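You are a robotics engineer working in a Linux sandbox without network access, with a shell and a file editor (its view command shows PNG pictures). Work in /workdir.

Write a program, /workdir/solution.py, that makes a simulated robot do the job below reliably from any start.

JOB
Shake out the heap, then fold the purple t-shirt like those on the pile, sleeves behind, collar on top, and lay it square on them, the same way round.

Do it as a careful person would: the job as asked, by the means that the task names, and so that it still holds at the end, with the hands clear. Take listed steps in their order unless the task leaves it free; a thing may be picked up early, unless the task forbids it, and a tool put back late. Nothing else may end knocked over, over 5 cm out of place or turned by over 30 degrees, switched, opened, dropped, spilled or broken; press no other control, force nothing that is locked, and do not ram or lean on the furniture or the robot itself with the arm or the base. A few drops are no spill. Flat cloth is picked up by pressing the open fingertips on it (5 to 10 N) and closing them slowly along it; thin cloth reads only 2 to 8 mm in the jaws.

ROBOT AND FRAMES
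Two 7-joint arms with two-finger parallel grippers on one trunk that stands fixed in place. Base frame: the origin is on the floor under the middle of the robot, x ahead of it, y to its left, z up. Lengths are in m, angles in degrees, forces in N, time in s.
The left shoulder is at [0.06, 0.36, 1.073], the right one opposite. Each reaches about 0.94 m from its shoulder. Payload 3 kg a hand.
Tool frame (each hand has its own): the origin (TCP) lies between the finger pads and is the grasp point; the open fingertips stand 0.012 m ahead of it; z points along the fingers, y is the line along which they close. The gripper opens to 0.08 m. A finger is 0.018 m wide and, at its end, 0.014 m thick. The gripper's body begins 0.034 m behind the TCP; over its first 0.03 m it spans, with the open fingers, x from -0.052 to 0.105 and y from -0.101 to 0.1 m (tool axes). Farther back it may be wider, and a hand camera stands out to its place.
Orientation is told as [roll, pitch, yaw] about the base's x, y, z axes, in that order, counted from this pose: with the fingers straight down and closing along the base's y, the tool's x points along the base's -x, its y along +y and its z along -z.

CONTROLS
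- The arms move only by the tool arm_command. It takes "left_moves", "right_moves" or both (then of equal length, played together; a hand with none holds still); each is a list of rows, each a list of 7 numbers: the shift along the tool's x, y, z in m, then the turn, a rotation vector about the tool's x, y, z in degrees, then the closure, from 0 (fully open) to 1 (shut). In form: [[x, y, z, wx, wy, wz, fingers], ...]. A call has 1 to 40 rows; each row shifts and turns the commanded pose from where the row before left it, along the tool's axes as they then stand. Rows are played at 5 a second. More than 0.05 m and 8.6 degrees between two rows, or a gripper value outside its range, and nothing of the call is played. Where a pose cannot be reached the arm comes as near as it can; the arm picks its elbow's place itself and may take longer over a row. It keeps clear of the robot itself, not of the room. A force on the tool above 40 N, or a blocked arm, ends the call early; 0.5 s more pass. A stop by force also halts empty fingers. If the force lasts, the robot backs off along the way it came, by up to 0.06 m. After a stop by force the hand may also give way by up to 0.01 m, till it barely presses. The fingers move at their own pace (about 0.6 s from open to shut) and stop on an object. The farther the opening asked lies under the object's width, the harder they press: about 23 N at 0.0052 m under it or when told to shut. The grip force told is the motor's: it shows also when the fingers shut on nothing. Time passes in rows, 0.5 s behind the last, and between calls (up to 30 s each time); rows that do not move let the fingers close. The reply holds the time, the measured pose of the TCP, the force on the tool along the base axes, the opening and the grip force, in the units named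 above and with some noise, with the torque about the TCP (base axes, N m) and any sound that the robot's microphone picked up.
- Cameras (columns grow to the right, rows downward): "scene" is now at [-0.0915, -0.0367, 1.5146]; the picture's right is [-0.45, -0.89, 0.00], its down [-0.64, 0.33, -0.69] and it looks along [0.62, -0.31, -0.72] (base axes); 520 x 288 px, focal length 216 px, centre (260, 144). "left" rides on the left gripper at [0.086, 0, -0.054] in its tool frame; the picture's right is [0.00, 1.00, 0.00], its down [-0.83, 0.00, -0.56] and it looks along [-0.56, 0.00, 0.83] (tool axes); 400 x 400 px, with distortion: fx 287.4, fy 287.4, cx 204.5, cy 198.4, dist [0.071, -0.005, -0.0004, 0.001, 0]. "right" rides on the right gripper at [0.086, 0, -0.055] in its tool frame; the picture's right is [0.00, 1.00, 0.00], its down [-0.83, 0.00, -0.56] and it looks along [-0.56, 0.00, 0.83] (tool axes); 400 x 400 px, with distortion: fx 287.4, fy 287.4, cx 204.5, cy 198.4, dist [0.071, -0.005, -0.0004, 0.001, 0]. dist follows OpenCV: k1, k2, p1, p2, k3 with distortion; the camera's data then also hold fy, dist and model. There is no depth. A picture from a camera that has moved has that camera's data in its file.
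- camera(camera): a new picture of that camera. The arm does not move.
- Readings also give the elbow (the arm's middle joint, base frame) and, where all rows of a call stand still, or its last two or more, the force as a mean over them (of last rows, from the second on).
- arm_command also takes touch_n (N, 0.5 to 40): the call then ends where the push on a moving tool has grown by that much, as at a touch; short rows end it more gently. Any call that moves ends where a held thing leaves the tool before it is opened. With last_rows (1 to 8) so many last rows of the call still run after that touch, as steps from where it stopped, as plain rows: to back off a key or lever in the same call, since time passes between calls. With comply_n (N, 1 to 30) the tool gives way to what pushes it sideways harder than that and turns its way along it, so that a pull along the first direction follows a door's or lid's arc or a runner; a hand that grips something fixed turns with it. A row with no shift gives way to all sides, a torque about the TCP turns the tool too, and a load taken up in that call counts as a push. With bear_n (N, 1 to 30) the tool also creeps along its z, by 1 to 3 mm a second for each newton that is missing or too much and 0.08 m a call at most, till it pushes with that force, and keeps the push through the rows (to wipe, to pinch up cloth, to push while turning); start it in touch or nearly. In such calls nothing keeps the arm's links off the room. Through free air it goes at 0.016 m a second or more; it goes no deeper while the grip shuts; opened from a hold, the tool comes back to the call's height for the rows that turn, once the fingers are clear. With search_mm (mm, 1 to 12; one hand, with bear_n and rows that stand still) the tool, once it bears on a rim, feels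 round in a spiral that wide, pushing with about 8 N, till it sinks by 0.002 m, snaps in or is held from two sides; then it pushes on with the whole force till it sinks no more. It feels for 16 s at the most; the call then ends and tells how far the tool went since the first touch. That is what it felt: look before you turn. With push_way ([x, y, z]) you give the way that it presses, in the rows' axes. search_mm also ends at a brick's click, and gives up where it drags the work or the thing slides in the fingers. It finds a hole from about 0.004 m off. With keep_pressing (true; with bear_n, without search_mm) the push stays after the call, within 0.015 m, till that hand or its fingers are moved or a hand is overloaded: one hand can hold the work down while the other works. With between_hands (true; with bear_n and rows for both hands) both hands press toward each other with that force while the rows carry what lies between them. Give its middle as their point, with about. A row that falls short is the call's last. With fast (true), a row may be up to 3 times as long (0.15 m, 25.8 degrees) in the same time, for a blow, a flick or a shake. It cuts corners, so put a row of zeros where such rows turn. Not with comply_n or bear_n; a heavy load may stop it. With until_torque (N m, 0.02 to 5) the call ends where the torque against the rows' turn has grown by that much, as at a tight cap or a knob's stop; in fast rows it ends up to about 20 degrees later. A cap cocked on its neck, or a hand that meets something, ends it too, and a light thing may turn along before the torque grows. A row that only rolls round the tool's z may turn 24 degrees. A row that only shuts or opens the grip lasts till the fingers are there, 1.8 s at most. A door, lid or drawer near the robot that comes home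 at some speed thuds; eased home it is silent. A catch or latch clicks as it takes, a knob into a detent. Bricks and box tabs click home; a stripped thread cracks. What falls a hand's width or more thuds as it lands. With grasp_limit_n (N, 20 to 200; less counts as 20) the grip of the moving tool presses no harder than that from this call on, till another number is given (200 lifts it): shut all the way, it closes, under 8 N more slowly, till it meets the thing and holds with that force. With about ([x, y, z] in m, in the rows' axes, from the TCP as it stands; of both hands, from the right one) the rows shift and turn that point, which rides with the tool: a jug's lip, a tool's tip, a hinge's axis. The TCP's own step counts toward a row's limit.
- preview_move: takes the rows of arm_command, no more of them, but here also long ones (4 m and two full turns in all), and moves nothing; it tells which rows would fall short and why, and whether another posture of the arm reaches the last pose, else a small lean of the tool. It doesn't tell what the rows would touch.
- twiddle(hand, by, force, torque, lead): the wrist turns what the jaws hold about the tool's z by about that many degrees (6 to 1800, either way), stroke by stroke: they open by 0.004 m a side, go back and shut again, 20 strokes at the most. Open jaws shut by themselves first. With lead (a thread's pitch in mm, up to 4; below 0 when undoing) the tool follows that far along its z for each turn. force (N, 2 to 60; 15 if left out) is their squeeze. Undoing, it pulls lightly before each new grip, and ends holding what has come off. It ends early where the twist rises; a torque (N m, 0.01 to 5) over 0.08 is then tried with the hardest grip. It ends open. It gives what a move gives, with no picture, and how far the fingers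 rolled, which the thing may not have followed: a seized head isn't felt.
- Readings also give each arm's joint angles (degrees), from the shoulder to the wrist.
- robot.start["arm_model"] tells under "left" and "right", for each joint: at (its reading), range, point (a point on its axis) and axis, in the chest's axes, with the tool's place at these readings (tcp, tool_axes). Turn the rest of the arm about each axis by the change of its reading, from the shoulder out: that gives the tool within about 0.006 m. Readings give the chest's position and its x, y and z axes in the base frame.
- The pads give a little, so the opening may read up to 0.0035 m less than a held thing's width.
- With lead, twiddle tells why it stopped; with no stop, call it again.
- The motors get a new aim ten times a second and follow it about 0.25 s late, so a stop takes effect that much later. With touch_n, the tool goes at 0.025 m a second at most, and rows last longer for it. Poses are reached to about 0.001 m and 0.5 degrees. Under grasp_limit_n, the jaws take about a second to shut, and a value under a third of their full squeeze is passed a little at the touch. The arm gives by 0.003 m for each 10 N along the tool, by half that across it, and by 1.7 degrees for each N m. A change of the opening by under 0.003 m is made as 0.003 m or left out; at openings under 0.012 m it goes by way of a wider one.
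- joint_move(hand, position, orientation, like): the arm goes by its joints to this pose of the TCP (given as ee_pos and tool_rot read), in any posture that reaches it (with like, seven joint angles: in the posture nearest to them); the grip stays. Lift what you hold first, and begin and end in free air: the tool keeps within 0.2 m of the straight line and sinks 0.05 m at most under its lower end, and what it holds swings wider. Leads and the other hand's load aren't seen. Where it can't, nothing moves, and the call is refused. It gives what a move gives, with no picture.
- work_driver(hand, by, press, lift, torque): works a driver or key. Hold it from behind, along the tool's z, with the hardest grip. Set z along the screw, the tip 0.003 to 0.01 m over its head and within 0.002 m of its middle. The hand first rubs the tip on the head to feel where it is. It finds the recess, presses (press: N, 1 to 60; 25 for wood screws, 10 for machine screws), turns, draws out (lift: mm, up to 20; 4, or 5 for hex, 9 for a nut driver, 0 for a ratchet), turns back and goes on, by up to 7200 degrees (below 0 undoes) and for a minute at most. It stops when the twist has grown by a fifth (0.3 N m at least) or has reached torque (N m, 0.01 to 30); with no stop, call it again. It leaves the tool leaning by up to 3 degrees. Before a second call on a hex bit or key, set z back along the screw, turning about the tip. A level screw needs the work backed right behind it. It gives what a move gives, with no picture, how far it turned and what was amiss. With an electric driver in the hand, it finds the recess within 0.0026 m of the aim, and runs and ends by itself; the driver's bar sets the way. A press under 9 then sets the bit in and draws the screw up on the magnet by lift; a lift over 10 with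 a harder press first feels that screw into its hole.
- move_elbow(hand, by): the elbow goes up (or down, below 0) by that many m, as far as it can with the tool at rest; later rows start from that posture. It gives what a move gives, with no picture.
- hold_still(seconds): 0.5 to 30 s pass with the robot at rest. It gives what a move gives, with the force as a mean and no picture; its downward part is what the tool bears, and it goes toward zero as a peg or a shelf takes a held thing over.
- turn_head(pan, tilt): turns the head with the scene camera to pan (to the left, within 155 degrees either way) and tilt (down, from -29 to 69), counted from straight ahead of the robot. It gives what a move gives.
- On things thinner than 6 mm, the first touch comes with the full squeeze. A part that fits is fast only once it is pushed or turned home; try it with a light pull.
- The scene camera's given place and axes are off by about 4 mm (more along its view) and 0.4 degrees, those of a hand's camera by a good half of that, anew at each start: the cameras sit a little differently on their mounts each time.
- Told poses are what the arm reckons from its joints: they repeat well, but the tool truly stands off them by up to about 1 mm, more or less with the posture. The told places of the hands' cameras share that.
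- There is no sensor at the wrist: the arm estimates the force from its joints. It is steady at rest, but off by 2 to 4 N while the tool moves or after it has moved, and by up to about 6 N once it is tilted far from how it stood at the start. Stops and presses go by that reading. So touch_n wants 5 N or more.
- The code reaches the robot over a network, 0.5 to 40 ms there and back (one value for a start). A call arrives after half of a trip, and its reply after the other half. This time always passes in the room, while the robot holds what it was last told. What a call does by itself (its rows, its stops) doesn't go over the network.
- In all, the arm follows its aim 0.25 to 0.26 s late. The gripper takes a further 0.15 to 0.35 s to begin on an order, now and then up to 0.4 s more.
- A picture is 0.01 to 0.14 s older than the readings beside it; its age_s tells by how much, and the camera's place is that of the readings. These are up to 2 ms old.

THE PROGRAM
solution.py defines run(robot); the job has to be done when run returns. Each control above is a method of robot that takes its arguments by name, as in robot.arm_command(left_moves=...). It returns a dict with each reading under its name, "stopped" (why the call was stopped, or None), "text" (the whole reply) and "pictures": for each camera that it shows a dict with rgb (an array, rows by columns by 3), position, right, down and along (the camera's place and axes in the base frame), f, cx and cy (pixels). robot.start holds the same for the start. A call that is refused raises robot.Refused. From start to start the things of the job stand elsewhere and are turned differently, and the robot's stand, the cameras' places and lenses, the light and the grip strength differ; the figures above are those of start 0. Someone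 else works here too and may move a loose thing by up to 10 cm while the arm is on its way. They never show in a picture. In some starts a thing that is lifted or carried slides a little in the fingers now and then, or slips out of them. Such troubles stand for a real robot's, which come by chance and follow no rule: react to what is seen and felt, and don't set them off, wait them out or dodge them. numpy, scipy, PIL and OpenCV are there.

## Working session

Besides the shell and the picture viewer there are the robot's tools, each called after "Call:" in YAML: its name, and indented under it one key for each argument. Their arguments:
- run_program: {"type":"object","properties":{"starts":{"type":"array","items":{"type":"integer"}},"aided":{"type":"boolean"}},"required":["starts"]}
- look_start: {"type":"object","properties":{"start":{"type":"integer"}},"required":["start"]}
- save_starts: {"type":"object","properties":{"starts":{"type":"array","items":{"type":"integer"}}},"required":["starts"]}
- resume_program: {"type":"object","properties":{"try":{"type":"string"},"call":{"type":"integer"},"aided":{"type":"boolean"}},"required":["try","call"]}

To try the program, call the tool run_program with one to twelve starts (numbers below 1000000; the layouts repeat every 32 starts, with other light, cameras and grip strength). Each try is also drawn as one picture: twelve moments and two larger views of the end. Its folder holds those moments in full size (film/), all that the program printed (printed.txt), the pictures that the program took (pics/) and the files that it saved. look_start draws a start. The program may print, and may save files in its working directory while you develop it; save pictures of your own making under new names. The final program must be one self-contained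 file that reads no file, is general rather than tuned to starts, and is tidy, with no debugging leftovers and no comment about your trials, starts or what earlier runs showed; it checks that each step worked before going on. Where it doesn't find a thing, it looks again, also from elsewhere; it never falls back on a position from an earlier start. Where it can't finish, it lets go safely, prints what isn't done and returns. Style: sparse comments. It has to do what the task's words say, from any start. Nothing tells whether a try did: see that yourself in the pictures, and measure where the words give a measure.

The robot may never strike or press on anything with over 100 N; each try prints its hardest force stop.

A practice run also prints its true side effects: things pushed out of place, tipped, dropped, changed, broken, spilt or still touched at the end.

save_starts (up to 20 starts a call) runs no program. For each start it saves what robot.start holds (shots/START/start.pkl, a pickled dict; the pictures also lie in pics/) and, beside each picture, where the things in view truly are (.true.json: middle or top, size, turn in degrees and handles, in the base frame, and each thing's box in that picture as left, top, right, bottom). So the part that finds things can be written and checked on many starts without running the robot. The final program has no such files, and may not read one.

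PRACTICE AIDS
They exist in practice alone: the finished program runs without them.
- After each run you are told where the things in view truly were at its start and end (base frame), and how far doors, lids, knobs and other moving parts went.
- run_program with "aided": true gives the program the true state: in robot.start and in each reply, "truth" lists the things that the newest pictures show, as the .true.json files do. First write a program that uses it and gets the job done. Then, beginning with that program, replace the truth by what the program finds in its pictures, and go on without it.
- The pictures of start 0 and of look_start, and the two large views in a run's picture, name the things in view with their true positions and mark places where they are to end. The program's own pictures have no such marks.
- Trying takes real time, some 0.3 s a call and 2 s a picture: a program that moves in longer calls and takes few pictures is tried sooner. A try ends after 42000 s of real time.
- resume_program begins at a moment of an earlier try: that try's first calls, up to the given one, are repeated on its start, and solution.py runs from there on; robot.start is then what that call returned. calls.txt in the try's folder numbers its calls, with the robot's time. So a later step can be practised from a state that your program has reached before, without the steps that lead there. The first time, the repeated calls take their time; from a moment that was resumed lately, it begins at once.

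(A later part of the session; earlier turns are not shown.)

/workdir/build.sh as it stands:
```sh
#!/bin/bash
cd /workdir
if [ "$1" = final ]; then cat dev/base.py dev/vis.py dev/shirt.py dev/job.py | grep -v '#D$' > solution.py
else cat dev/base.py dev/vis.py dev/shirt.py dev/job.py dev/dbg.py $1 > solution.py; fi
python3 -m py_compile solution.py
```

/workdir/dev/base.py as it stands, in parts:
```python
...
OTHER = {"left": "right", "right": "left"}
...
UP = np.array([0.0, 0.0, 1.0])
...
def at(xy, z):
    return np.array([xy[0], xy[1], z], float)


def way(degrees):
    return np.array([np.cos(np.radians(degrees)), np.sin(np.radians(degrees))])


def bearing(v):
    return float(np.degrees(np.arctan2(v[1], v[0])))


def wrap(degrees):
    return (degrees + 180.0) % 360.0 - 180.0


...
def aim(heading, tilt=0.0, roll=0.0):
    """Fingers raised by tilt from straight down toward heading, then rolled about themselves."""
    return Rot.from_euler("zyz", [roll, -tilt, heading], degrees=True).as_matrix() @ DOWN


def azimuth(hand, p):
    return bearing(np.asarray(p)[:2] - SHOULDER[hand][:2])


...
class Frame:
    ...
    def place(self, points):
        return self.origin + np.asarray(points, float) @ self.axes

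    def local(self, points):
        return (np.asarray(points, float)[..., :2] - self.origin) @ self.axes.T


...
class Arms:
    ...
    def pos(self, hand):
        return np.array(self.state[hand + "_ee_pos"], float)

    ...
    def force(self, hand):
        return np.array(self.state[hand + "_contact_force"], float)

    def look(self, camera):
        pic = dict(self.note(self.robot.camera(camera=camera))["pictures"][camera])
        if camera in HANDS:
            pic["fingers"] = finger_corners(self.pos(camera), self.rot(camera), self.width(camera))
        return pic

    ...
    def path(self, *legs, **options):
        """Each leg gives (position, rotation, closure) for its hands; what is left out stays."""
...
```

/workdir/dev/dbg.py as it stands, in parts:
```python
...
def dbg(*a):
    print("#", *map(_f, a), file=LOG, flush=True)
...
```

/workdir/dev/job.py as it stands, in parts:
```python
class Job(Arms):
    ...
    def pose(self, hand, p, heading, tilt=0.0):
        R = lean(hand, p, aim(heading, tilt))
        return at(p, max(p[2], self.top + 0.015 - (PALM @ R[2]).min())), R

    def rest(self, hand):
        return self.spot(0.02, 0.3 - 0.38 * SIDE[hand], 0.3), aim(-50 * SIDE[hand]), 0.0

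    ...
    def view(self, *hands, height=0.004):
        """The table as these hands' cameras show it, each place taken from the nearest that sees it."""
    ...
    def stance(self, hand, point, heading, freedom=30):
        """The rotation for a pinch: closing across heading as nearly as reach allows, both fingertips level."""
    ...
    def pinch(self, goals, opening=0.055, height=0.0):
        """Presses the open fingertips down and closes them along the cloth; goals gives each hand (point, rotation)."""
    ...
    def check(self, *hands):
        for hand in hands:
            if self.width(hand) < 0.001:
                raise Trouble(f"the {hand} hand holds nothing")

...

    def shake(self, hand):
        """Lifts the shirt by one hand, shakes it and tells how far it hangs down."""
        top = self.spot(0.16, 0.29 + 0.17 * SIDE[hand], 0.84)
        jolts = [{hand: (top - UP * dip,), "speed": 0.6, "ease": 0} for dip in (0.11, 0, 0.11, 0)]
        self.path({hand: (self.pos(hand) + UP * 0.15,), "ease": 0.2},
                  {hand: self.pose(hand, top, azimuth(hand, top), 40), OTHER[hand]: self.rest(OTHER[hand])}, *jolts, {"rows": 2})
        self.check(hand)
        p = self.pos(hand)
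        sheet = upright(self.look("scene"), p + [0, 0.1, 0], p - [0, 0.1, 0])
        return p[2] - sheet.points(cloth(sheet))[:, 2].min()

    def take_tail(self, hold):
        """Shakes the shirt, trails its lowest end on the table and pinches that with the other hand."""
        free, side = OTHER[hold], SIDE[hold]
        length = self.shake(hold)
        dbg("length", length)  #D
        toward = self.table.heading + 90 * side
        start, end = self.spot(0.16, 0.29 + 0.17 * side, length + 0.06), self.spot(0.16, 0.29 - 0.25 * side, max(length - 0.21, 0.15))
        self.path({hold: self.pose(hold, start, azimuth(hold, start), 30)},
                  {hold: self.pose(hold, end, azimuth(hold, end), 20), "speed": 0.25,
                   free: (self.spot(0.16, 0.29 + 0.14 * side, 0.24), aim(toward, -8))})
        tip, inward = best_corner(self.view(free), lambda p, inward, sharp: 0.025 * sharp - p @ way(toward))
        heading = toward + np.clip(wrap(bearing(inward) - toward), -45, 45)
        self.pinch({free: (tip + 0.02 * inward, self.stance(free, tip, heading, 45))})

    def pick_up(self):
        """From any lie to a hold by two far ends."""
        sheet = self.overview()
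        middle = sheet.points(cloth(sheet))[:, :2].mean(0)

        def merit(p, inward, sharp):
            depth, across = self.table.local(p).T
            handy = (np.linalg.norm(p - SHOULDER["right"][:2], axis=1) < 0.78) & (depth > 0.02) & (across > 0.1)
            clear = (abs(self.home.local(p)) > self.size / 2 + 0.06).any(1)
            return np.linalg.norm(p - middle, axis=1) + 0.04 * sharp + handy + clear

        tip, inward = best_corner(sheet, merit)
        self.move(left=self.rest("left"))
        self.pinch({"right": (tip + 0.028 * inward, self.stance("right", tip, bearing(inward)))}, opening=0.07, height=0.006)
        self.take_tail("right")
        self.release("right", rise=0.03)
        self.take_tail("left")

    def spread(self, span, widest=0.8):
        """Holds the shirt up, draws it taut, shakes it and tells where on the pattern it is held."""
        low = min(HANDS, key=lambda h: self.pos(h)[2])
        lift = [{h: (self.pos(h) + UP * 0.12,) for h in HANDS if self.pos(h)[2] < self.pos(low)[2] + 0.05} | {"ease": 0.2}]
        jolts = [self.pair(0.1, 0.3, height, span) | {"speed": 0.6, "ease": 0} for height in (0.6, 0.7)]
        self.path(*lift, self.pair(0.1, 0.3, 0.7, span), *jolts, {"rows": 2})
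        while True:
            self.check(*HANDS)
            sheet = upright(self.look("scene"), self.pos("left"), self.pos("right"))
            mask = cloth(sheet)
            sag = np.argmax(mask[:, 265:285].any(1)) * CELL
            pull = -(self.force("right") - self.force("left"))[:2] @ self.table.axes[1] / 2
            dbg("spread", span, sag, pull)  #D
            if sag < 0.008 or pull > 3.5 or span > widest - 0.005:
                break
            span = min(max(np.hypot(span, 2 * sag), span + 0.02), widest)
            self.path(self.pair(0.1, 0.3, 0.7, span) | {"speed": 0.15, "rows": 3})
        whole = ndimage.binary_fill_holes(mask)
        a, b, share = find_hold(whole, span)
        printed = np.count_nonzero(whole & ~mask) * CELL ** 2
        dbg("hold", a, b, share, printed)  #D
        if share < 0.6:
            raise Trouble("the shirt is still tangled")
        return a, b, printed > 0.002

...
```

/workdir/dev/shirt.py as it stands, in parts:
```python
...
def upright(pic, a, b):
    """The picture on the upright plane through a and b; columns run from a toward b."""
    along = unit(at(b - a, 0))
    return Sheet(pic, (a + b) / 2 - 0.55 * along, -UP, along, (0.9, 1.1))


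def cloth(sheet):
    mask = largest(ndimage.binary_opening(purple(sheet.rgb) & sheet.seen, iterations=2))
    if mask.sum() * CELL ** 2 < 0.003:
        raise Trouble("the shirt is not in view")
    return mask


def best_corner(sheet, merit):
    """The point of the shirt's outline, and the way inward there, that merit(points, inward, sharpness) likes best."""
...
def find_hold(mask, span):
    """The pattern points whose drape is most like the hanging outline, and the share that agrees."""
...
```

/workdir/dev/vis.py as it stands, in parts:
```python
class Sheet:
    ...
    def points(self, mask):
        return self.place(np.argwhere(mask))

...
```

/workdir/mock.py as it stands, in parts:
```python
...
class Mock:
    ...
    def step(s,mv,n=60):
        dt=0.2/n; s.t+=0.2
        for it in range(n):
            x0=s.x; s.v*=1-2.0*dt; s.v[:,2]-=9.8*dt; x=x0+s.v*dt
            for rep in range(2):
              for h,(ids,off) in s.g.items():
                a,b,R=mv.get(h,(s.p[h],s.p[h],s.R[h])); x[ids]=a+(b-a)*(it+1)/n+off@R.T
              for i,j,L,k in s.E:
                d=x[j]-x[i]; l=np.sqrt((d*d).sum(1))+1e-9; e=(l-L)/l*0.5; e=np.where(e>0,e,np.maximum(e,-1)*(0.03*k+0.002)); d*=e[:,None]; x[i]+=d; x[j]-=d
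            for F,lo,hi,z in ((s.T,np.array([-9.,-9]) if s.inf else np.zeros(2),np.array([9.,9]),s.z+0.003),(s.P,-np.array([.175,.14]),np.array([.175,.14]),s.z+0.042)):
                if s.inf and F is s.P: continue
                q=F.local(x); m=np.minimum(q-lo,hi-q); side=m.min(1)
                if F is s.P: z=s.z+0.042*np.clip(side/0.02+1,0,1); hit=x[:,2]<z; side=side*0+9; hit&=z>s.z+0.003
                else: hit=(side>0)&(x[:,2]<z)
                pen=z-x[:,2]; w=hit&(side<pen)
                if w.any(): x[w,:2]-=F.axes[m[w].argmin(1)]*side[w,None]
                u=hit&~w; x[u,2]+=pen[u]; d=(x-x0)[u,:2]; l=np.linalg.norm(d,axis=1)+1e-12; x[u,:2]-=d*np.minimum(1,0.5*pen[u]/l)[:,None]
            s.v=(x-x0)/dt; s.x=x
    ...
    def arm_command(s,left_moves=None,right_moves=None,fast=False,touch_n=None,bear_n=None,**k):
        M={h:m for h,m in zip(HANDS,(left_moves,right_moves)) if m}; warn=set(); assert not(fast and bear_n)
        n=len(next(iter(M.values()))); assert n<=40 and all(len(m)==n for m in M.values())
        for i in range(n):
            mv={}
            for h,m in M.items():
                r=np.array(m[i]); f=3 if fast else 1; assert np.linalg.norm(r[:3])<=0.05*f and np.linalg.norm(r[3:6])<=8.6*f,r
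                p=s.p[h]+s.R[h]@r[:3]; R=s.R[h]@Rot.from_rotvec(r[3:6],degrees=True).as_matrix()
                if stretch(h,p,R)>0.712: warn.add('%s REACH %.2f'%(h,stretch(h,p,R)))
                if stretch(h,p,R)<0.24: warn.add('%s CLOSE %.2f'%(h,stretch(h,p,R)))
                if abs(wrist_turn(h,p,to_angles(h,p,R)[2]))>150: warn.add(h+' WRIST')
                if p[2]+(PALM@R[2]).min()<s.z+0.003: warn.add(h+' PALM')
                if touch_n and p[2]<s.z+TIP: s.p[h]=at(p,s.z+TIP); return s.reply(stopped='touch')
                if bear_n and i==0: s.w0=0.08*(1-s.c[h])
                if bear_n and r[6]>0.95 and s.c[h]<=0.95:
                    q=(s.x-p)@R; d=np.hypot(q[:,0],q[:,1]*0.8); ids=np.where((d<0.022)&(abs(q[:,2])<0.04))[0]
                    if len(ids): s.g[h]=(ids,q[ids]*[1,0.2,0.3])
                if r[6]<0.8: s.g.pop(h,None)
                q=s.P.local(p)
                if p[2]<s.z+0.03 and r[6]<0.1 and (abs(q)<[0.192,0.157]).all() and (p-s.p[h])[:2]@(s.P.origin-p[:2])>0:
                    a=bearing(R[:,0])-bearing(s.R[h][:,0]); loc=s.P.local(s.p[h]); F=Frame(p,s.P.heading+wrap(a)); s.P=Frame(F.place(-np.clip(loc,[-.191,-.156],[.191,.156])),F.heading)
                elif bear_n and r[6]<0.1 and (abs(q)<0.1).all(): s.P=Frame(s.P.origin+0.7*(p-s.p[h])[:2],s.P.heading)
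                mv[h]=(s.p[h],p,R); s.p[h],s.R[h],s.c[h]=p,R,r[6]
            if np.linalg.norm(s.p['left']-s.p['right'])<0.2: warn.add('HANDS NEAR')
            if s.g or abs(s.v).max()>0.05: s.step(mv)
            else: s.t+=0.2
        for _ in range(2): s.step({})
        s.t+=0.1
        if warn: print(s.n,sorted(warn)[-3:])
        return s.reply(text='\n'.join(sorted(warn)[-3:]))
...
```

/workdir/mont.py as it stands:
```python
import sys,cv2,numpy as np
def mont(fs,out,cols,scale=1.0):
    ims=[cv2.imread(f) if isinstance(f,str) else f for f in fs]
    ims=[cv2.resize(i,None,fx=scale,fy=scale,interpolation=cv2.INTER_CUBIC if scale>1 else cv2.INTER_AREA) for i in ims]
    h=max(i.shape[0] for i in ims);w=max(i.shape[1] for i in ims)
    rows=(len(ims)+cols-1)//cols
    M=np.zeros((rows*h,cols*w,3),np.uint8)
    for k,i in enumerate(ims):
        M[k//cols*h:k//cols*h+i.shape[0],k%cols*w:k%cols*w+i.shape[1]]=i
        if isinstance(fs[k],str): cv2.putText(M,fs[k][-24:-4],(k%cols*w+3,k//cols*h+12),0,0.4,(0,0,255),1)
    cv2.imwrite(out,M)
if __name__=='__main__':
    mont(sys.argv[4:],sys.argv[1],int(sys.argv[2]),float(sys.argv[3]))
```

View /workdir/pics/m.png

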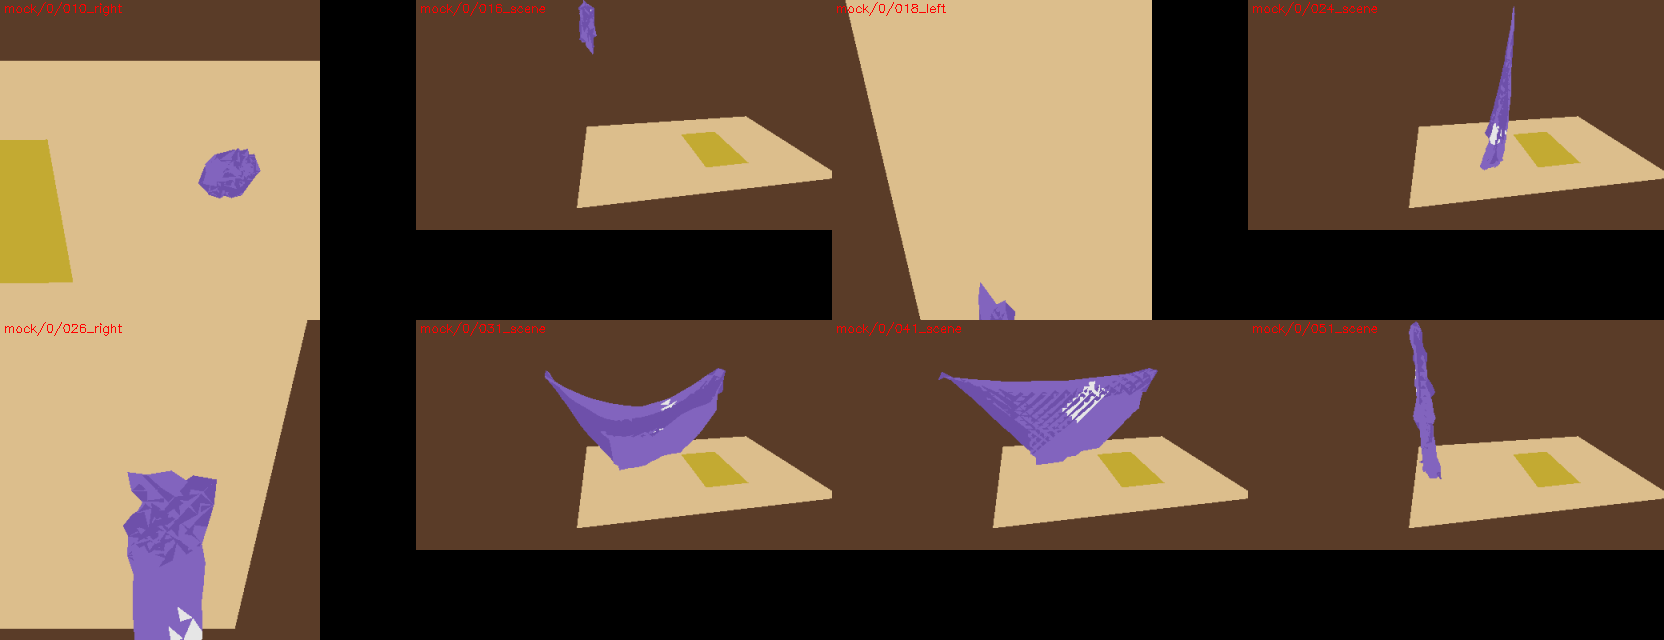

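```bash
cd /workdir && python3 - <<'E'
import re
s=open('mock.py').read()
s=s.replace("                    if len(ids): s.g[h]","                    if len(ids) and s.w0>0.065: ids=ids[np.linalg.norm(s.uv[ids]-s.uv[ids[0]],axis=1)<0.05]\n                    if len(ids): s.g[h]")
s=s.replace("for rep in range(2):","for rep in range(4):")
open('mock.py','w').write(s)
s=open('dev/job.py').read()
a=s.index("    def shake(self, hand):"); b=s.index("    def pick_up(self):")
s=s[:a]+'''    def shake(self, hand, place):
        """Lifts the shirt by one hand, shakes it and tells how far it hangs down."""
        top = at(place, self.top + 0.84)
        jolts = [{hand: (top - UP * dip,), "speed": 0.6, "ease": 0} for dip in (0.11, 0, 0.11, 0)]
        self.path({hand: (self.pos(hand) + UP * 0.15,), "ease": 0.2},
                  {hand: self.pose(hand, top, azimuth(hand, top), 40), OTHER[hand]: self.rest(OTHER[hand])}, *jolts, {"rows": 2})
        self.check(hand)
        p = self.pos(hand)
        sheet = upright(self.look("scene"), p + [0, 0.1, 0], p - [0, 0.1, 0])
        return p[2] - sheet.points(cloth(sheet))[:, 2].min()

    def take_tail(self, hold):
        """Shakes the shirt, trails its lowest end on the table and pinches that with the other hand."""
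        free = OTHER[hold]
        if hold == "right":
            start, end = self.table.place([[0.14, 0.1], [0.14, 0.5]])
        else:
            across = self.table.local([0.56, -0.22])[1]
            start, end = self.table.place([[0.1, across], [0.2, max(across - 0.38, -0.03)]])
        length = self.shake(hold, start)
        dbg("length", length)  #D
        toward = bearing(start - end)
        self.path({hold: self.pose(hold, at(start, self.top + length + 0.02), azimuth(hold, start), 30)},
                  {hold: self.pose(hold, at(end, self.top + max(length - 0.21, 0.15)), azimuth(hold, end), 20), "speed": 0.25,
                   free: (at(start - 0.03 * way(toward), self.top + 0.24), aim(toward, -8))})
        tip, inward = best_corner(self.view(free), lambda p, inward, sharp: 0.025 * sharp + p @ way(toward))
        heading = toward + np.clip(wrap(bearing(inward) - toward), -45, 45)
        self.pinch({free: (tip + 0.02 * inward, self.stance(free, tip, heading, 45))})

'''.replace("toward = bearing(start - end)","toward = bearing(end - start)").replace("start - 0.03 * way(toward)","start + 0.03 * way(toward)").replace("sharp + p @ way(toward)","sharp - p @ way(toward)")+s[b:]
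s=s.replace('pull = -(self.force("right") - self.force("left"))[:2] @','pull = (self.force("left") - self.force("right"))[:2] @')
s=s.replace("find_hold(whole, span)","find_hold(whole, min(span, 0.76))")
open('dev/job.py','w').write(s)
E
./build.sh && (python3 mock.py 0 > /tmp/m0 2>&1 & python3 mock.py 1 > /tmp/m1 2>&1; wait); cat /tmp/m0 /tmp/m1; grep '^#' mock/[01]/trace.txt | cut -c1-200
```

```text
again: no corner hangs free
42 ['left REACH 0.74', 'right REACH 0.73', 'right REACH 0.76']
43 ['left REACH 0.72', 'right REACH 0.73']
82 ['left REACH 0.76', 'left REACH 0.78', 'left REACH 0.80']
84 ['left REACH 0.87', 'left REACH 0.88', 'left REACH 0.89']
85 ['left REACH 0.89']
87 ['left REACH 0.85', 'left REACH 0.87', 'left REACH 0.88']
89 ['left REACH 0.73']
91 ['left REACH 0.73']
126 ['left REACH 0.72', 'left REACH 0.75', 'left REACH 0.76']
128 ['left REACH 0.74', 'left REACH 0.75', 'left REACH 0.76']
129 ['left REACH 0.73']
131 ['left REACH 0.71', 'left REACH 0.72']
again: the shirt would not lie flat
not done: the shirt would not lie flat
end 238.5999999999948 Frame([0.709,-0.791],-4.0) ((0.709, -0.791), -4) [-0.2366,-0.7769] [-0.1574,-0.347]
63 ['left REACH 0.72', 'left REACH 0.74']
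65 ['left REACH 0.71']
again: the shirt would not lie flat
not done: the shirt would not lie flat
end 154.69999999999956 Frame([0.737,-0.573],4.0) ((0.737, -0.573), 4) [-0.1926,-0.6216] [-0.0764,-0.2316]
mock/0/trace.txt:# survey 0.7443 Frame([0.4717,0.0973],-4.8) Frame([0.7102,-0.7918],-4.0) [0.3484,0.2781]
mock/0/trace.txt:# length 0.768
mock/0/trace.txt:# length 0.786
mock/0/trace.txt:# spread 0.6257 0.146 0
mock/0/trace.txt:# spread 0.6905 0.096 0
mock/0/trace.txt:# spread 0.7167 0.064 0
mock/0/trace.txt:# spread 0.7367 0.036 0
mock/0/trace.txt:# spread 0.7567 0.016 0
mock/0/trace.txt:# spread 0.7767 0.006 0
mock/0/trace.txt:# hold [0.2402,0.02] [-0.23,0.6175] 0.7274 0.0028
mock/0/trace.txt:# length 0.716
mock/0/trace.txt:# length 0.792
mock/0/trace.txt:# spread 0.6286 0.146 0
mock/0/trace.txt:# spread 0.6931 0.094 0
mock/0/trace.txt:# spread 0.7181 0.076 0
mock/0/trace.txt:# spread 0.7381 0.054 0
mock/0/trace.txt:# spread 0.7581 0.036 0
mock/0/trace.txt:# spread 0.7781 0.026 0
mock/0/trace.txt:# spread 0.7981 0.014 0
mock/0/trace.txt:# hold [0.1171,0.68] [-0.2,0] 0.7287 0
mock/0/trace.txt:# regrasp left [0.24,0] [0.5092,-0.4177] [0.634,-0.526] [0.2134,0.6077]
mock/0/trace.txt:# spread 0.335 0 0
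mock/0/trace.txt:# hold [0.3425,0.5275] [0.06,0.69] 0.8528 0.0117
mock/0/trace.txt:# regrasp left [0.24,0] [0.5315,-0.1485] [0.436,-0.182] [-0.0124,0.2813]
mock/0/trace.txt:# spread 0.6081 0.094 0
mock/0/trace.txt:# spread 0.6365 0.066 0
mock/0/trace.txt:# spread 0.6565 0.048 0
mock/0/trace.txt:# spread 0.6765 0.032 0
mock/0/trace.txt:# hold [0.325,0.545] [-0.24,0] 0.8442 0.0134
mock/0/trace.txt:# regrasp right [-0.36,0.51] [0.518,-0.311] [0.572,-0.258] [0.1294,0.3457]
mock/0/trace.txt:# spread 0.5809 0.066 0
mock/0/trace.txt:# spread 0.6009 0.036 0
mock/0/trace.txt:# spread 0.6209 0.022 0
mock/0/trace.txt:# spread 0.6409 0.014 0
mock/0/trace.txt:# spread 0.6509 0.012 0
mock/0/trace.txt:# hold [0.3371,0.4743] [-0.3425,0.5275] 0.8705 0
mock/0/trace.txt:# regrasp left [-0.24,0] [0.5131,-0.3707] [0.538,-0.378] [0.1055,0.4682]
mock/0/trace.txt:# spread 0.4324 0.12 0
mock/0/trace.txt:# spread 0.4945 0.068 0
mock/0/trace.txt:# spread 0.5024 0.06 0
mock/0/trace.txt:# hold [0.2402,0.02] [0.36,0.51] 0.9 0.0144
mock/0/trace.txt:# flat Frame([0.7391,0.055],-1.8) Frame([0.776,0.023],-5.1) 0.4423 [0.1588,0.1697,0.1644,0.1636,0.1639,0.1642,0.1644,0.1819,0.1828,0.1814,0.1258,0] {left:[-0.2195,0.0386],right:[-0.28
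mock/0/trace.txt:# spread 0.4127 0.052 0
mock/0/trace.txt:# hold [0.2405,0.04] [0.3143,0.4386] 0.8347 0
mock/0/trace.txt:# flat Frame([0.7391,0.055],-1.8) Frame([0.7531,0.0401],-2.6) 0.6346 [0.1201,0.1243,0.1265,0.1268,0.129,0.1273,0.1244,0.1204,0.1217,0,0,0] {left:[-0.2225,0.018],right:[-0.2815,0.4451]
mock/0/trace.txt:# spread 0.4111 0.054 0
mock/0/trace.txt:# hold [0.2405,0.04] [0.3143,0.4386] 0.8753 0.009
mock/0/trace.txt:# flat Frame([0.7391,0.055],-1.8) Frame([0.7545,0.0626],-3.8) 0.6538 [0.1584,0.1718,0.1743,0.1739,0.1729,0.1745,0.1761,0.1798,0.1876,0,0,0] {left:[-0.2218,0.0174],right:[-0.2712,0.449
mock/0/trace.txt:# spread 0.415 0.046 0
mock/0/trace.txt:# hold [0.2405,0.04] [0.3143,0.4386] 0.8228 0
mock/0/trace.txt:# flat Frame([0.7391,0.055],-1.8) Frame([0.7595,0.039],-7.5) 0.6154 [0.1306,0.1413,0.1427,0.1403,0.1413,0.1436,0.1443,0.1566,0.1422,0,0,0] {left:[-0.2211,0.0181],right:[-0.2503,0.4234
mock/0/trace.txt:# spread 0.3864 0.028 0
mock/0/trace.txt:# hold [0.04,0.68] [0.28,0.385] 0.7936 0.0092
mock/1/trace.txt:# survey 0.7443 Frame([0.4507,0.1438],2.2) Frame([0.7384,-0.5726],4.0) [0.3484,0.278]
mock/1/trace.txt:# length 0.646
mock/1/trace.txt:# length 0.762
mock/1/trace.txt:# spread 0.6121 0.146 0
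mock/1/trace.txt:# spread 0.6781 0.1 0
mock/1/trace.txt:# spread 0.707 0.078 0
mock/1/trace.txt:# spread 0.727 0.056 0
mock/1/trace.txt:# spread 0.747 0.036 0
mock/1/trace.txt:# spread 0.767 0.024 0
mock/1/trace.txt:# spread 0.787 0.016 0
mock/1/trace.txt:# spread 0.8 0.012 0
mock/1/trace.txt:# hold [0.3425,0.5275] [-0.2402,0.02] 0.9384 0.0101
mock/1/trace.txt:# regrasp right [-0.36,0.51] [0.5493,-0.3276] [0.62,-0.256] [0.1535,0.4061]
mock/1/trace.txt:# spread 0.5977 0.126 0
mock/1/trace.txt:# spread 0.6487 0.066 0
mock/1/trace.txt:# spread 0.6677 0.044 0
mock/1/trace.txt:# hold [0.3371,0.4743] [-0.325,0.545] 0.864 0
mock/1/trace.txt:# regrasp left [-0.24,0] [0.5489,-0.3171] [0.566,-0.282] [0.0985,0.43]
mock/1/trace.txt:# spread 0.4466 0.128 0
mock/1/trace.txt:# spread 0.5148 0.072 0
mock/1/trace.txt:# hold [0.2,0] [0.3486,0.4921] 0.873 0.0133
mock/1/trace.txt:# flat Frame([0.7213,0.1344],5.2) Frame([0.7437,0.133],5.9) 0.6731 [0.156,0.1449,0.1419,0.1418,0.1417,0.1389,0.1392,0.1409,0.1572,0.166,0.1249,0] {left:[-0.2207,0.0185],right:[-0.3007
mock/1/trace.txt:# spread 0.4333 0.07 0
mock/1/trace.txt:# hold [0.2405,0.04] [0.3257,0.4564] 0.8321 0
mock/1/trace.txt:# flat Frame([0.7213,0.1344],5.2) Frame([0.7385,0.1213],-2.8) 0.6346 [0.125,0.1295,0.136,0.1425,0.1459,0.1467,0.145,0.1523,0.1538,0.0312,0,0] {left:[-0.2218,0.0183],right:[-0.2266,0.4
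mock/1/trace.txt:# spread 0.4128 0.032 0
mock/1/trace.txt:# hold [0.06,0.69] [0.2438,0.32] 0.7722 0.0066
mock/1/trace.txt:# flat Frame([0.7213,0.1344],5.2) Frame([0.7413,0.1145],3.4) 0.6154 [0.174,0.1751,0.1751,0.1762,0.1772,0.1789,0.18,0.187,0.1713,0,0,0] {left:[-0.2207,0.0174],right:[-0.2772,0.4268]}
mock/1/trace.txt:# spread 0.3932 0.052 0
mock/1/trace.txt:# hold [0.02,0.68] [0.2914,0.4029] 0.7619 0
mock/1/trace.txt:# flat Frame([0.7213,0.1344],5.2) Frame([0.7489,0.1116],2.1) 0.5769 [0.1192,0.1194,0.1196,0.1174,0.1169,0.1178,0.1384,0.1395,0,0,0,0] {left:[-0.2216,0.0176],right:[-0.2747,0.382]}
mock/1/trace.txt:# spread 0.3482 0.044 0
mock/1/trace.txt:# hold [0.08,0.7] [0.3029,0.4207] 0.7798 0.0088
```

```bash
cd /workdir && ls mock/1 | tr '\n' ' '; python3 mont.py pics/m.png 6 0.55 $(ls mock/1/*.png | sed -n 19,48p)
```

```text
002_left.png 003_right.png 009_left.png 010_right.png 014_right.png 016_scene.png 018_left.png 021_left.png 024_scene.png 026_right.png 029_right.png 031_scene.png 033_scene.png 035_scene.png 037_scene.png 039_scene.png 041_scene.png 043_scene.png 045_scene.png 047_scene.png 050_right.png 053_right.png 055_scene.png 057_scene.png 059_scene.png 061_scene.png 064_left.png 067_left.png 069_scene.png 071_scene.png 073_scene.png 077_left.png 078_right.png 081_left.png 082_right.png 084_scene.png 086_scene.png 088_scene.png 091_left.png 092_right.png 095_left.png 096_right.png 098_scene.png 100_scene.png 104_left.png 105_right.png 108_left.png 109_right.png 111_scene.png 113_scene.png 115_scene.png 118_left.png 119_right.png 122_left.png 123_right.png 125_scene.png 126_scene.png trace.txt 
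```

View /workdir/pics/m.png

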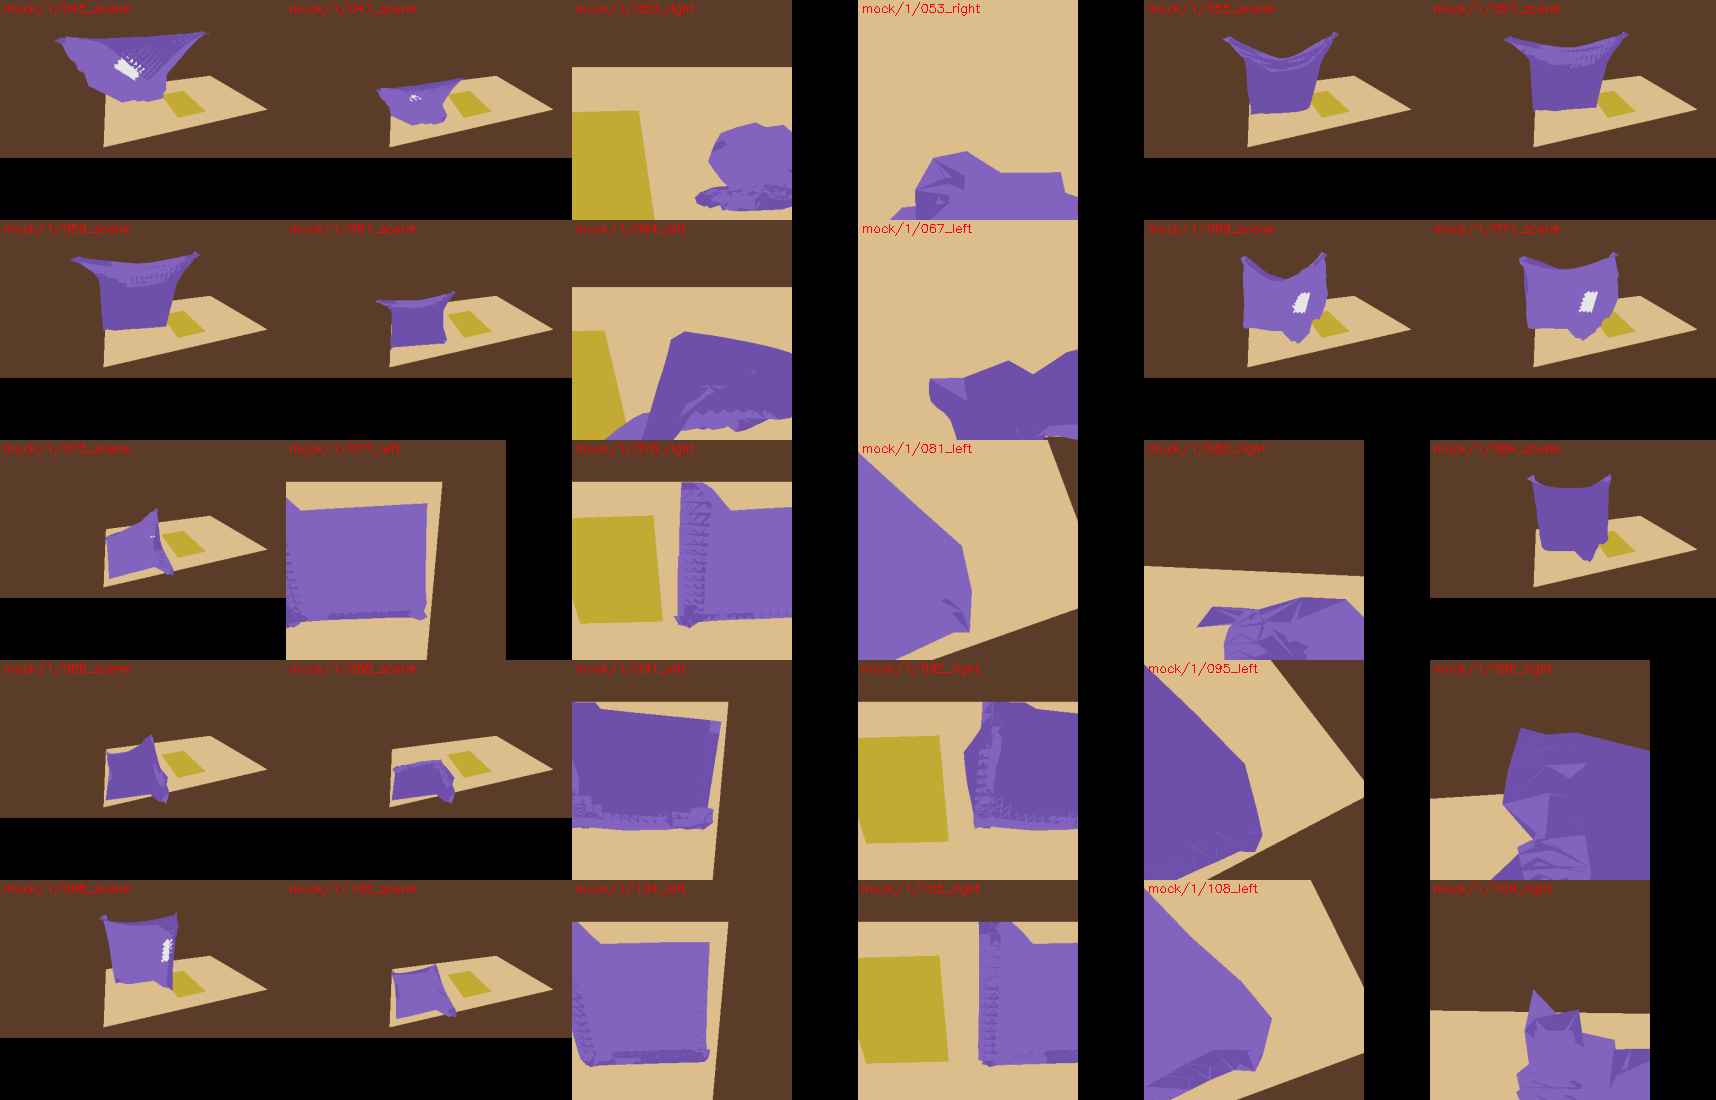

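```bash
cd /workdir && ls runs runs/008* | head -60; cat dev/e5.py | head -120
```

```text
runs:
002_start1
004_start0
005_start0
005_start1
005_start6
005_start9
006_start9
007_start0
007_start1
007_start10
007_start11
007_start2
007_start3
007_start4
007_start5
007_start6
007_start7
007_start8
007_start9
008_start0
008_start1
008_start2
008_start4
008_start8
008_start9
009_start2
009_start9

runs/008_start0:
calls.txt
film
film.png
pics
printed.txt
solution.py

runs/008_start1:
calls.txt
film
film.png
pics
printed.txt
solution.py

runs/008_start2:
calls.txt
film
film.png
pics
printed.txt
solution.py

runs/008_start4:
calls.txt
film
film.png
pics
printed.txt
solution.py


def upright(pic, a, b):
    """The picture on the upright plane through a and b; columns run from a toward b."""
    along = unit(at(b - a, 0))
    return Sheet(pic, at((a + b) / 2 - 0.55 * along, max(a[2], b[2]) + 0.06), -UP, along, (1.0, 1.1))


def cloth(sheet, least=0.002):
    mask = ndimage.binary_opening(purple(sheet.rgb) & sheet.seen, iterations=2)
    labels, _ = ndimage.label(mask)
    sizes = np.bincount(labels.ravel()) * CELL ** 2
    return mask & (sizes[labels] > least)


class Job(Arms):
    def spot(self, depth, across, height=None):
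        xy = self.corner + way(self.heading) * depth + way(self.heading - 90) * across
        return xy if height is None else at(xy, self.table + height)

    def pose(self, hand, p, heading, tilt=0.0, closure=None):
        return p, lean(hand, p, aim(heading, tilt)), closure

    def rest(self, hand):
        return np.array([0.45, 0.36 * SIDE[hand] - 0.12, 1.05]), aim(-50 * SIDE[hand]), 0.0

    def survey(self):
        self.table = 0.745
        self.move(left=([0.45, 0.04, 1.2], aim(0, -15)), right=([0.58, -0.64, 1.2], aim(0, -15)))
        left, right = self.look("left"), self.look("right")
        self.corner, self.heading = find_table(left, self.table)
        self.move(left=(self.spot(0.08, 0.1, 0.04), aim(0)))
        self.path(dict(left=(self.spot(0.08, 0.1, -0.01),), speed=0.012, ease=0), touch_n=5)
        self.table = self.pos("left")[2] - TIP - 0.0007 + 0.0003 * self.force("left")[2]
        self.corner, self.heading = find_table(left, self.table)
        self.pile = find_pile(right, self.table + 0.036)
        print("survey", self.table, self.corner.tolist(), self.heading, self.pile)
        self.note(self.robot.turn_head(pan=-10, tilt=27))
        self.path(dict(left=(self.pos("left") + UP * 0.25,)), dict(left=self.rest("left"), right=([0.52, -0.27, 1.12], DOWN)))

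    def pinch(self, goals, force=6.0):
        """goals: hand -> (point on the surface, rotation, opening)"""
        start = {h: 1 - g[2] / 0.08 for h, g in goals.items()}
        low = {h: g[0] + UP * (TIP * -g[1][2, 2] + 0.009 * abs(g[1][2, 0])) for h, g in goals.items()}
        self.path({h: (low[h] + UP * 0.06, g[1], start[h]) for h, g in goals.items()},
                  {h: (low[h] + UP * 0.001,) for h in goals} | {"speed": 0.1})
        say(self, "down")
        self.grip({h: [*np.arange(c + 0.15, 0.8, 0.15), 1, 1, 1] for h, c in start.items()}, bear_n=force)
        say(self, "pinched")
        for h in goals: self.look(h)

    def take_heap(self):
        sheet = from_above(self.look("right"), self.table + 0.05)
        depth = ndimage.distance_transform_edt(ndimage.binary_fill_holes(largest(cloth(sheet))))
        c = sheet.place(np.unravel_index(np.argmax(depth), depth.shape))
        self.path(dict(right=(c + UP * 0.13, DOWN)), dict(right=(c - UP * 0.005,), speed=0.2))
        self.grip({"right": [0.4, 1, 1, 1]})
        say(self, "heap")

    def shake(self, hand):
        top = np.array([0.6, -0.14, self.table + 0.84])
        jolts = [{hand: (top - UP * d,), "speed": 0.6, "ease": 0} for d in (0.1, 0, 0.1, 0)]
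        self.path({hand: (at(self.pos(hand), 1.0),), OTHER[hand]: self.rest(OTHER[hand])},
                  {hand: self.pose(hand, top, azimuth(hand, top), 40)}, *jolts, dict(rows=2))
        say(self, "hang")
        p = self.pos(hand)
        sheet = upright(self.look("scene"), p + [0, 0.1, 0], p - [0, 0.1, 0]); truth(self)
        points = sheet.points(cloth(sheet))
        length = p[2] - points[abs(points[:, 1] - p[1]) < 0.25, 2].min()
        print("length", length)
        return length

    def tip(self, hand, inward):
        sheet = from_above(self.look(hand), self.table + 0.006)
        P = sheet.points(largest(cloth(sheet, 0.0005)))[:, :2]
        s = P @ way(inward)
        tip = P[s < s.min() + 0.004]
        tip = tip[np.argmin(np.linalg.norm(tip - np.median(tip, 0), axis=1))]
        into = unit(P[np.linalg.norm(P - tip, axis=1) < 0.06].mean(0) - tip)
        return at(tip + into * 0.022, self.table), aim(inward + np.clip(wrap(bearing(into) - inward), -35, 35)), 0.08

    def take_tail(self, hold, length):
        free, side = OTHER[hold], SIDE[hold]
        inward = self.heading + 90 * side
        land = self.spot(0.17, 0.27 + 0.09 * side)
        p1, p2 = at(land, self.table + length + 0.02), at(land + way(inward) * 0.29, self.table + length - 0.21)
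        view = at(land - way(inward) * 0.06, self.table + 0.22)
        self.path({hold: self.pose(hold, p1, azimuth(hold, p1), 30)},
                  {hold: self.pose(hold, p2, azimuth(hold, p2), 20), free: (view, aim(inward)), "speed": 0.3})
        say(self, "laid")
        self.look("scene"); truth(self)
        self.pinch({free: self.tip(free, inward)})

    def pair(self, middle, span, heading=None, tilt=30):
        heading = self.heading if heading is None else heading
        return {h: self.pose(h, middle + at(way(heading + 90), 0) * span / 2 * SIDE[h], heading - 70 * SIDE[h], tilt) for h in HANDS}

    def hanging(self):
        a, b = self.pos("left"), self.pos("right")
        sheet = upright(self.look("scene"), a, b)
        t = truth(self)
        P = sheet.points(largest(cloth(sheet)))
        s = (P - a) @ unit(b - a) / np.linalg.norm(b - a)
        tops = [a] + [P[k][np.argmax(P[k][:, 2])] for k in (abs(s - u) < 0.01 for u in (0.25, 0.5, 0.75)) if k.any()] + [b]
        arc = np.linalg.norm(np.diff(np.minimum(tops, [9, 9, a[2]]), axis=0), axis=1).sum()
        low = P[np.argmin(P[:, 2])]
        print("arc", arc, "span", np.linalg.norm(b - a), "sag", a[2] - np.array(tops)[:, 2], "low", low)
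        return arc, a[2] - low[2], low, t


def run(robot):
    J = Job(robot)
    J.survey()
    J.take_heap()
    J.take_tail("right", J.shake("right"))
    J.path(dict(right=(J.pos("right") + [0, 0.05, 0], None, 0.0), left=(J.pos("left") + UP * 0.06,)), dict(left=(J.pos("left") + UP * 0.2,)))
    length = J.shake("left")
    J.take_tail("left", length)
    span = length - 0.01
    J.path(dict(right=(at(J.pos("right"), 0.95),)), J.pair(J.spot(0.1, 0.3, 0.62), span), dict(rows=2)); say(J, "spread")
```

```bash
cd /workdir && sed -n 120,170p dev/e5.py; for s in 2 4 8 9; do ls runs/008_start$s/pics | grep png | tr '\n' ' '; echo; done; python3 mont.py pics/m.png 5 0.7 $(for s in 2 4 8 9; do ls runs/008_start$s/pics/*scene.png | tail -5; done)
```

```text
    J.path(dict(right=(at(J.pos("right"), 0.95),)), J.pair(J.spot(0.1, 0.3, 0.62), span), dict(rows=2)); say(J, "spread")
    arc, drop, low, t = J.hanging()
    C = np.array(t["own_corners"])
    hem = min(HANDS, key=lambda h: np.linalg.norm(C[:2] - J.pos(h), axis=1).min())
    free = OTHER[hem]
    print("hem hand", hem)
    if C[:2, 2].min() < C[2:, 2].min() - 0.03:
        free, hem = hem, hem
    J.path(J.pair(J.spot(0.08, 0.3, drop + 0.02), span), J.pair(J.spot(0.36, 0.3, max(drop - 0.27, 0.1)), span) | dict(speed=0.25))
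    say(J, "laid2"); J.look("scene"); truth(J)
    p = J.pos(free)
    across = (low[:2] - J.corner) @ way(J.heading - 90)
    J.path({free: (p - UP * 0.05,)}, {free: (p - UP * 0.048, None, 0.0)}, {free: (p, ), "rows": 3}, {free: (p + [-0.05, 0.03 * SIDE[free], 0.08],)},
           {free: (J.spot(0.02, across, 0.25), aim(J.heading))})
    J.look("scene"); truth(J)
    J.pinch({free: J.tip(free, J.heading)})
    span = 0.42
    J.path({free: (at(J.pos(free), 0.95),)}, J.pair(J.spot(0.1, 0.32, 0.8), span), dict(rows=2)); say(J, "spread2")
    span = J.hanging()[0] + 0.02
    J.path(*[J.pair(J.spot(0.1, 0.32, z), span) | dict(speed=0.6, ease=0) for z in (0.8, 0.7, 0.8)], dict(rows=4)); say(J, "spread3")
    arc, drop, low, t = J.hanging()
    span = arc + 0.01
    C = np.array(t["own_corners"])
    print("normal", np.cross(C[1] - C[0], t["neck"] - C[0]))
    if J.corner[1] > 0.124:
        J.path(J.pair(J.spot(0.36, 0.32, drop), span), J.pair(J.spot(0.42, 0.32, 0.45), span) | dict(speed=0.25), J.pair(J.spot(0.0, 0.32, 0.06), span, tilt=10) | dict(speed=0.25))
    else:
        J.path(J.pair(J.spot(-0.08, 0.32, 0.8), span), J.pair(J.spot(-0.06, 0.32, 0.3), span), J.pair(J.spot(0.15, 0.32, 0.12), span) | dict(speed=0.25), J.pair(J.spot(0.42, 0.32, 0.06), span, tilt=10) | dict(speed=0.25))
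    say(J, "flat"); J.look("scene"); truth(J)
    J.path({h: (J.pos(h) + UP * 0.002, None, 0.0) for h in HANDS}, {h: (J.pos(h) + UP * 0.02,) for h in HANDS} | dict(rows=3), {h: (J.pos(h) + UP * 0.15,) for h in HANDS},
           dict(left=(J.spot(0.08, 0.12, 0.45), aim(0, -15)), right=(J.spot(0.08, 0.5, 0.45), aim(0, -15))))
    say(J, "free"); J.look("scene"); J.look("left"); J.look("right"); truth(J)
000_left.png 000_right.png 000_scene.png 002_left.png 003_right.png 009_right.png 015_scene.png 017_scene.png 018_left.png 021_left.png 025_scene.png 027_scene.png 028_right.png 031_right.png 034_scene.png 036_scene.png 038_scene.png 039_right.png 042_right.png 045_scene.png 047_scene.png 050_scene.png 052_scene.png 053_left.png 054_right.png 
000_left.png 000_right.png 000_scene.png 002_left.png 003_right.png 009_right.png 015_scene.png 017_scene.png 018_left.png 021_left.png 025_scene.png 027_scene.png 028_right.png 031_right.png 034_scene.png 036_scene.png 038_scene.png 039_left.png 042_left.png 045_scene.png 047_scene.png 049_scene.png 051_scene.png 052_left.png 053_right.png 
000_left.png 000_right.png 000_scene.png 002_left.png 003_right.png 009_right.png 015_scene.png 017_scene.png 018_left.png 021_left.png 025_scene.png 027_scene.png 028_right.png 031_right.png 034_scene.png 036_scene.png 038_scene.png 039_right.png 042_right.png 045_scene.png 047_scene.png 049_scene.png 051_scene.png 052_left.png 053_right.png 
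000_left.png 000_right.png 000_scene.png 002_left.png 003_right.png 009_right.png 015_scene.png 017_scene.png 018_left.png 021_left.png 025_scene.png 027_scene.png 028_right.png 031_right.png 034_scene.png 036_scene.png 038_scene.png 039_left.png 042_left.png 045_scene.png 047_scene.png 049_scene.png 051_scene.png 052_left.png 053_right.png 
```

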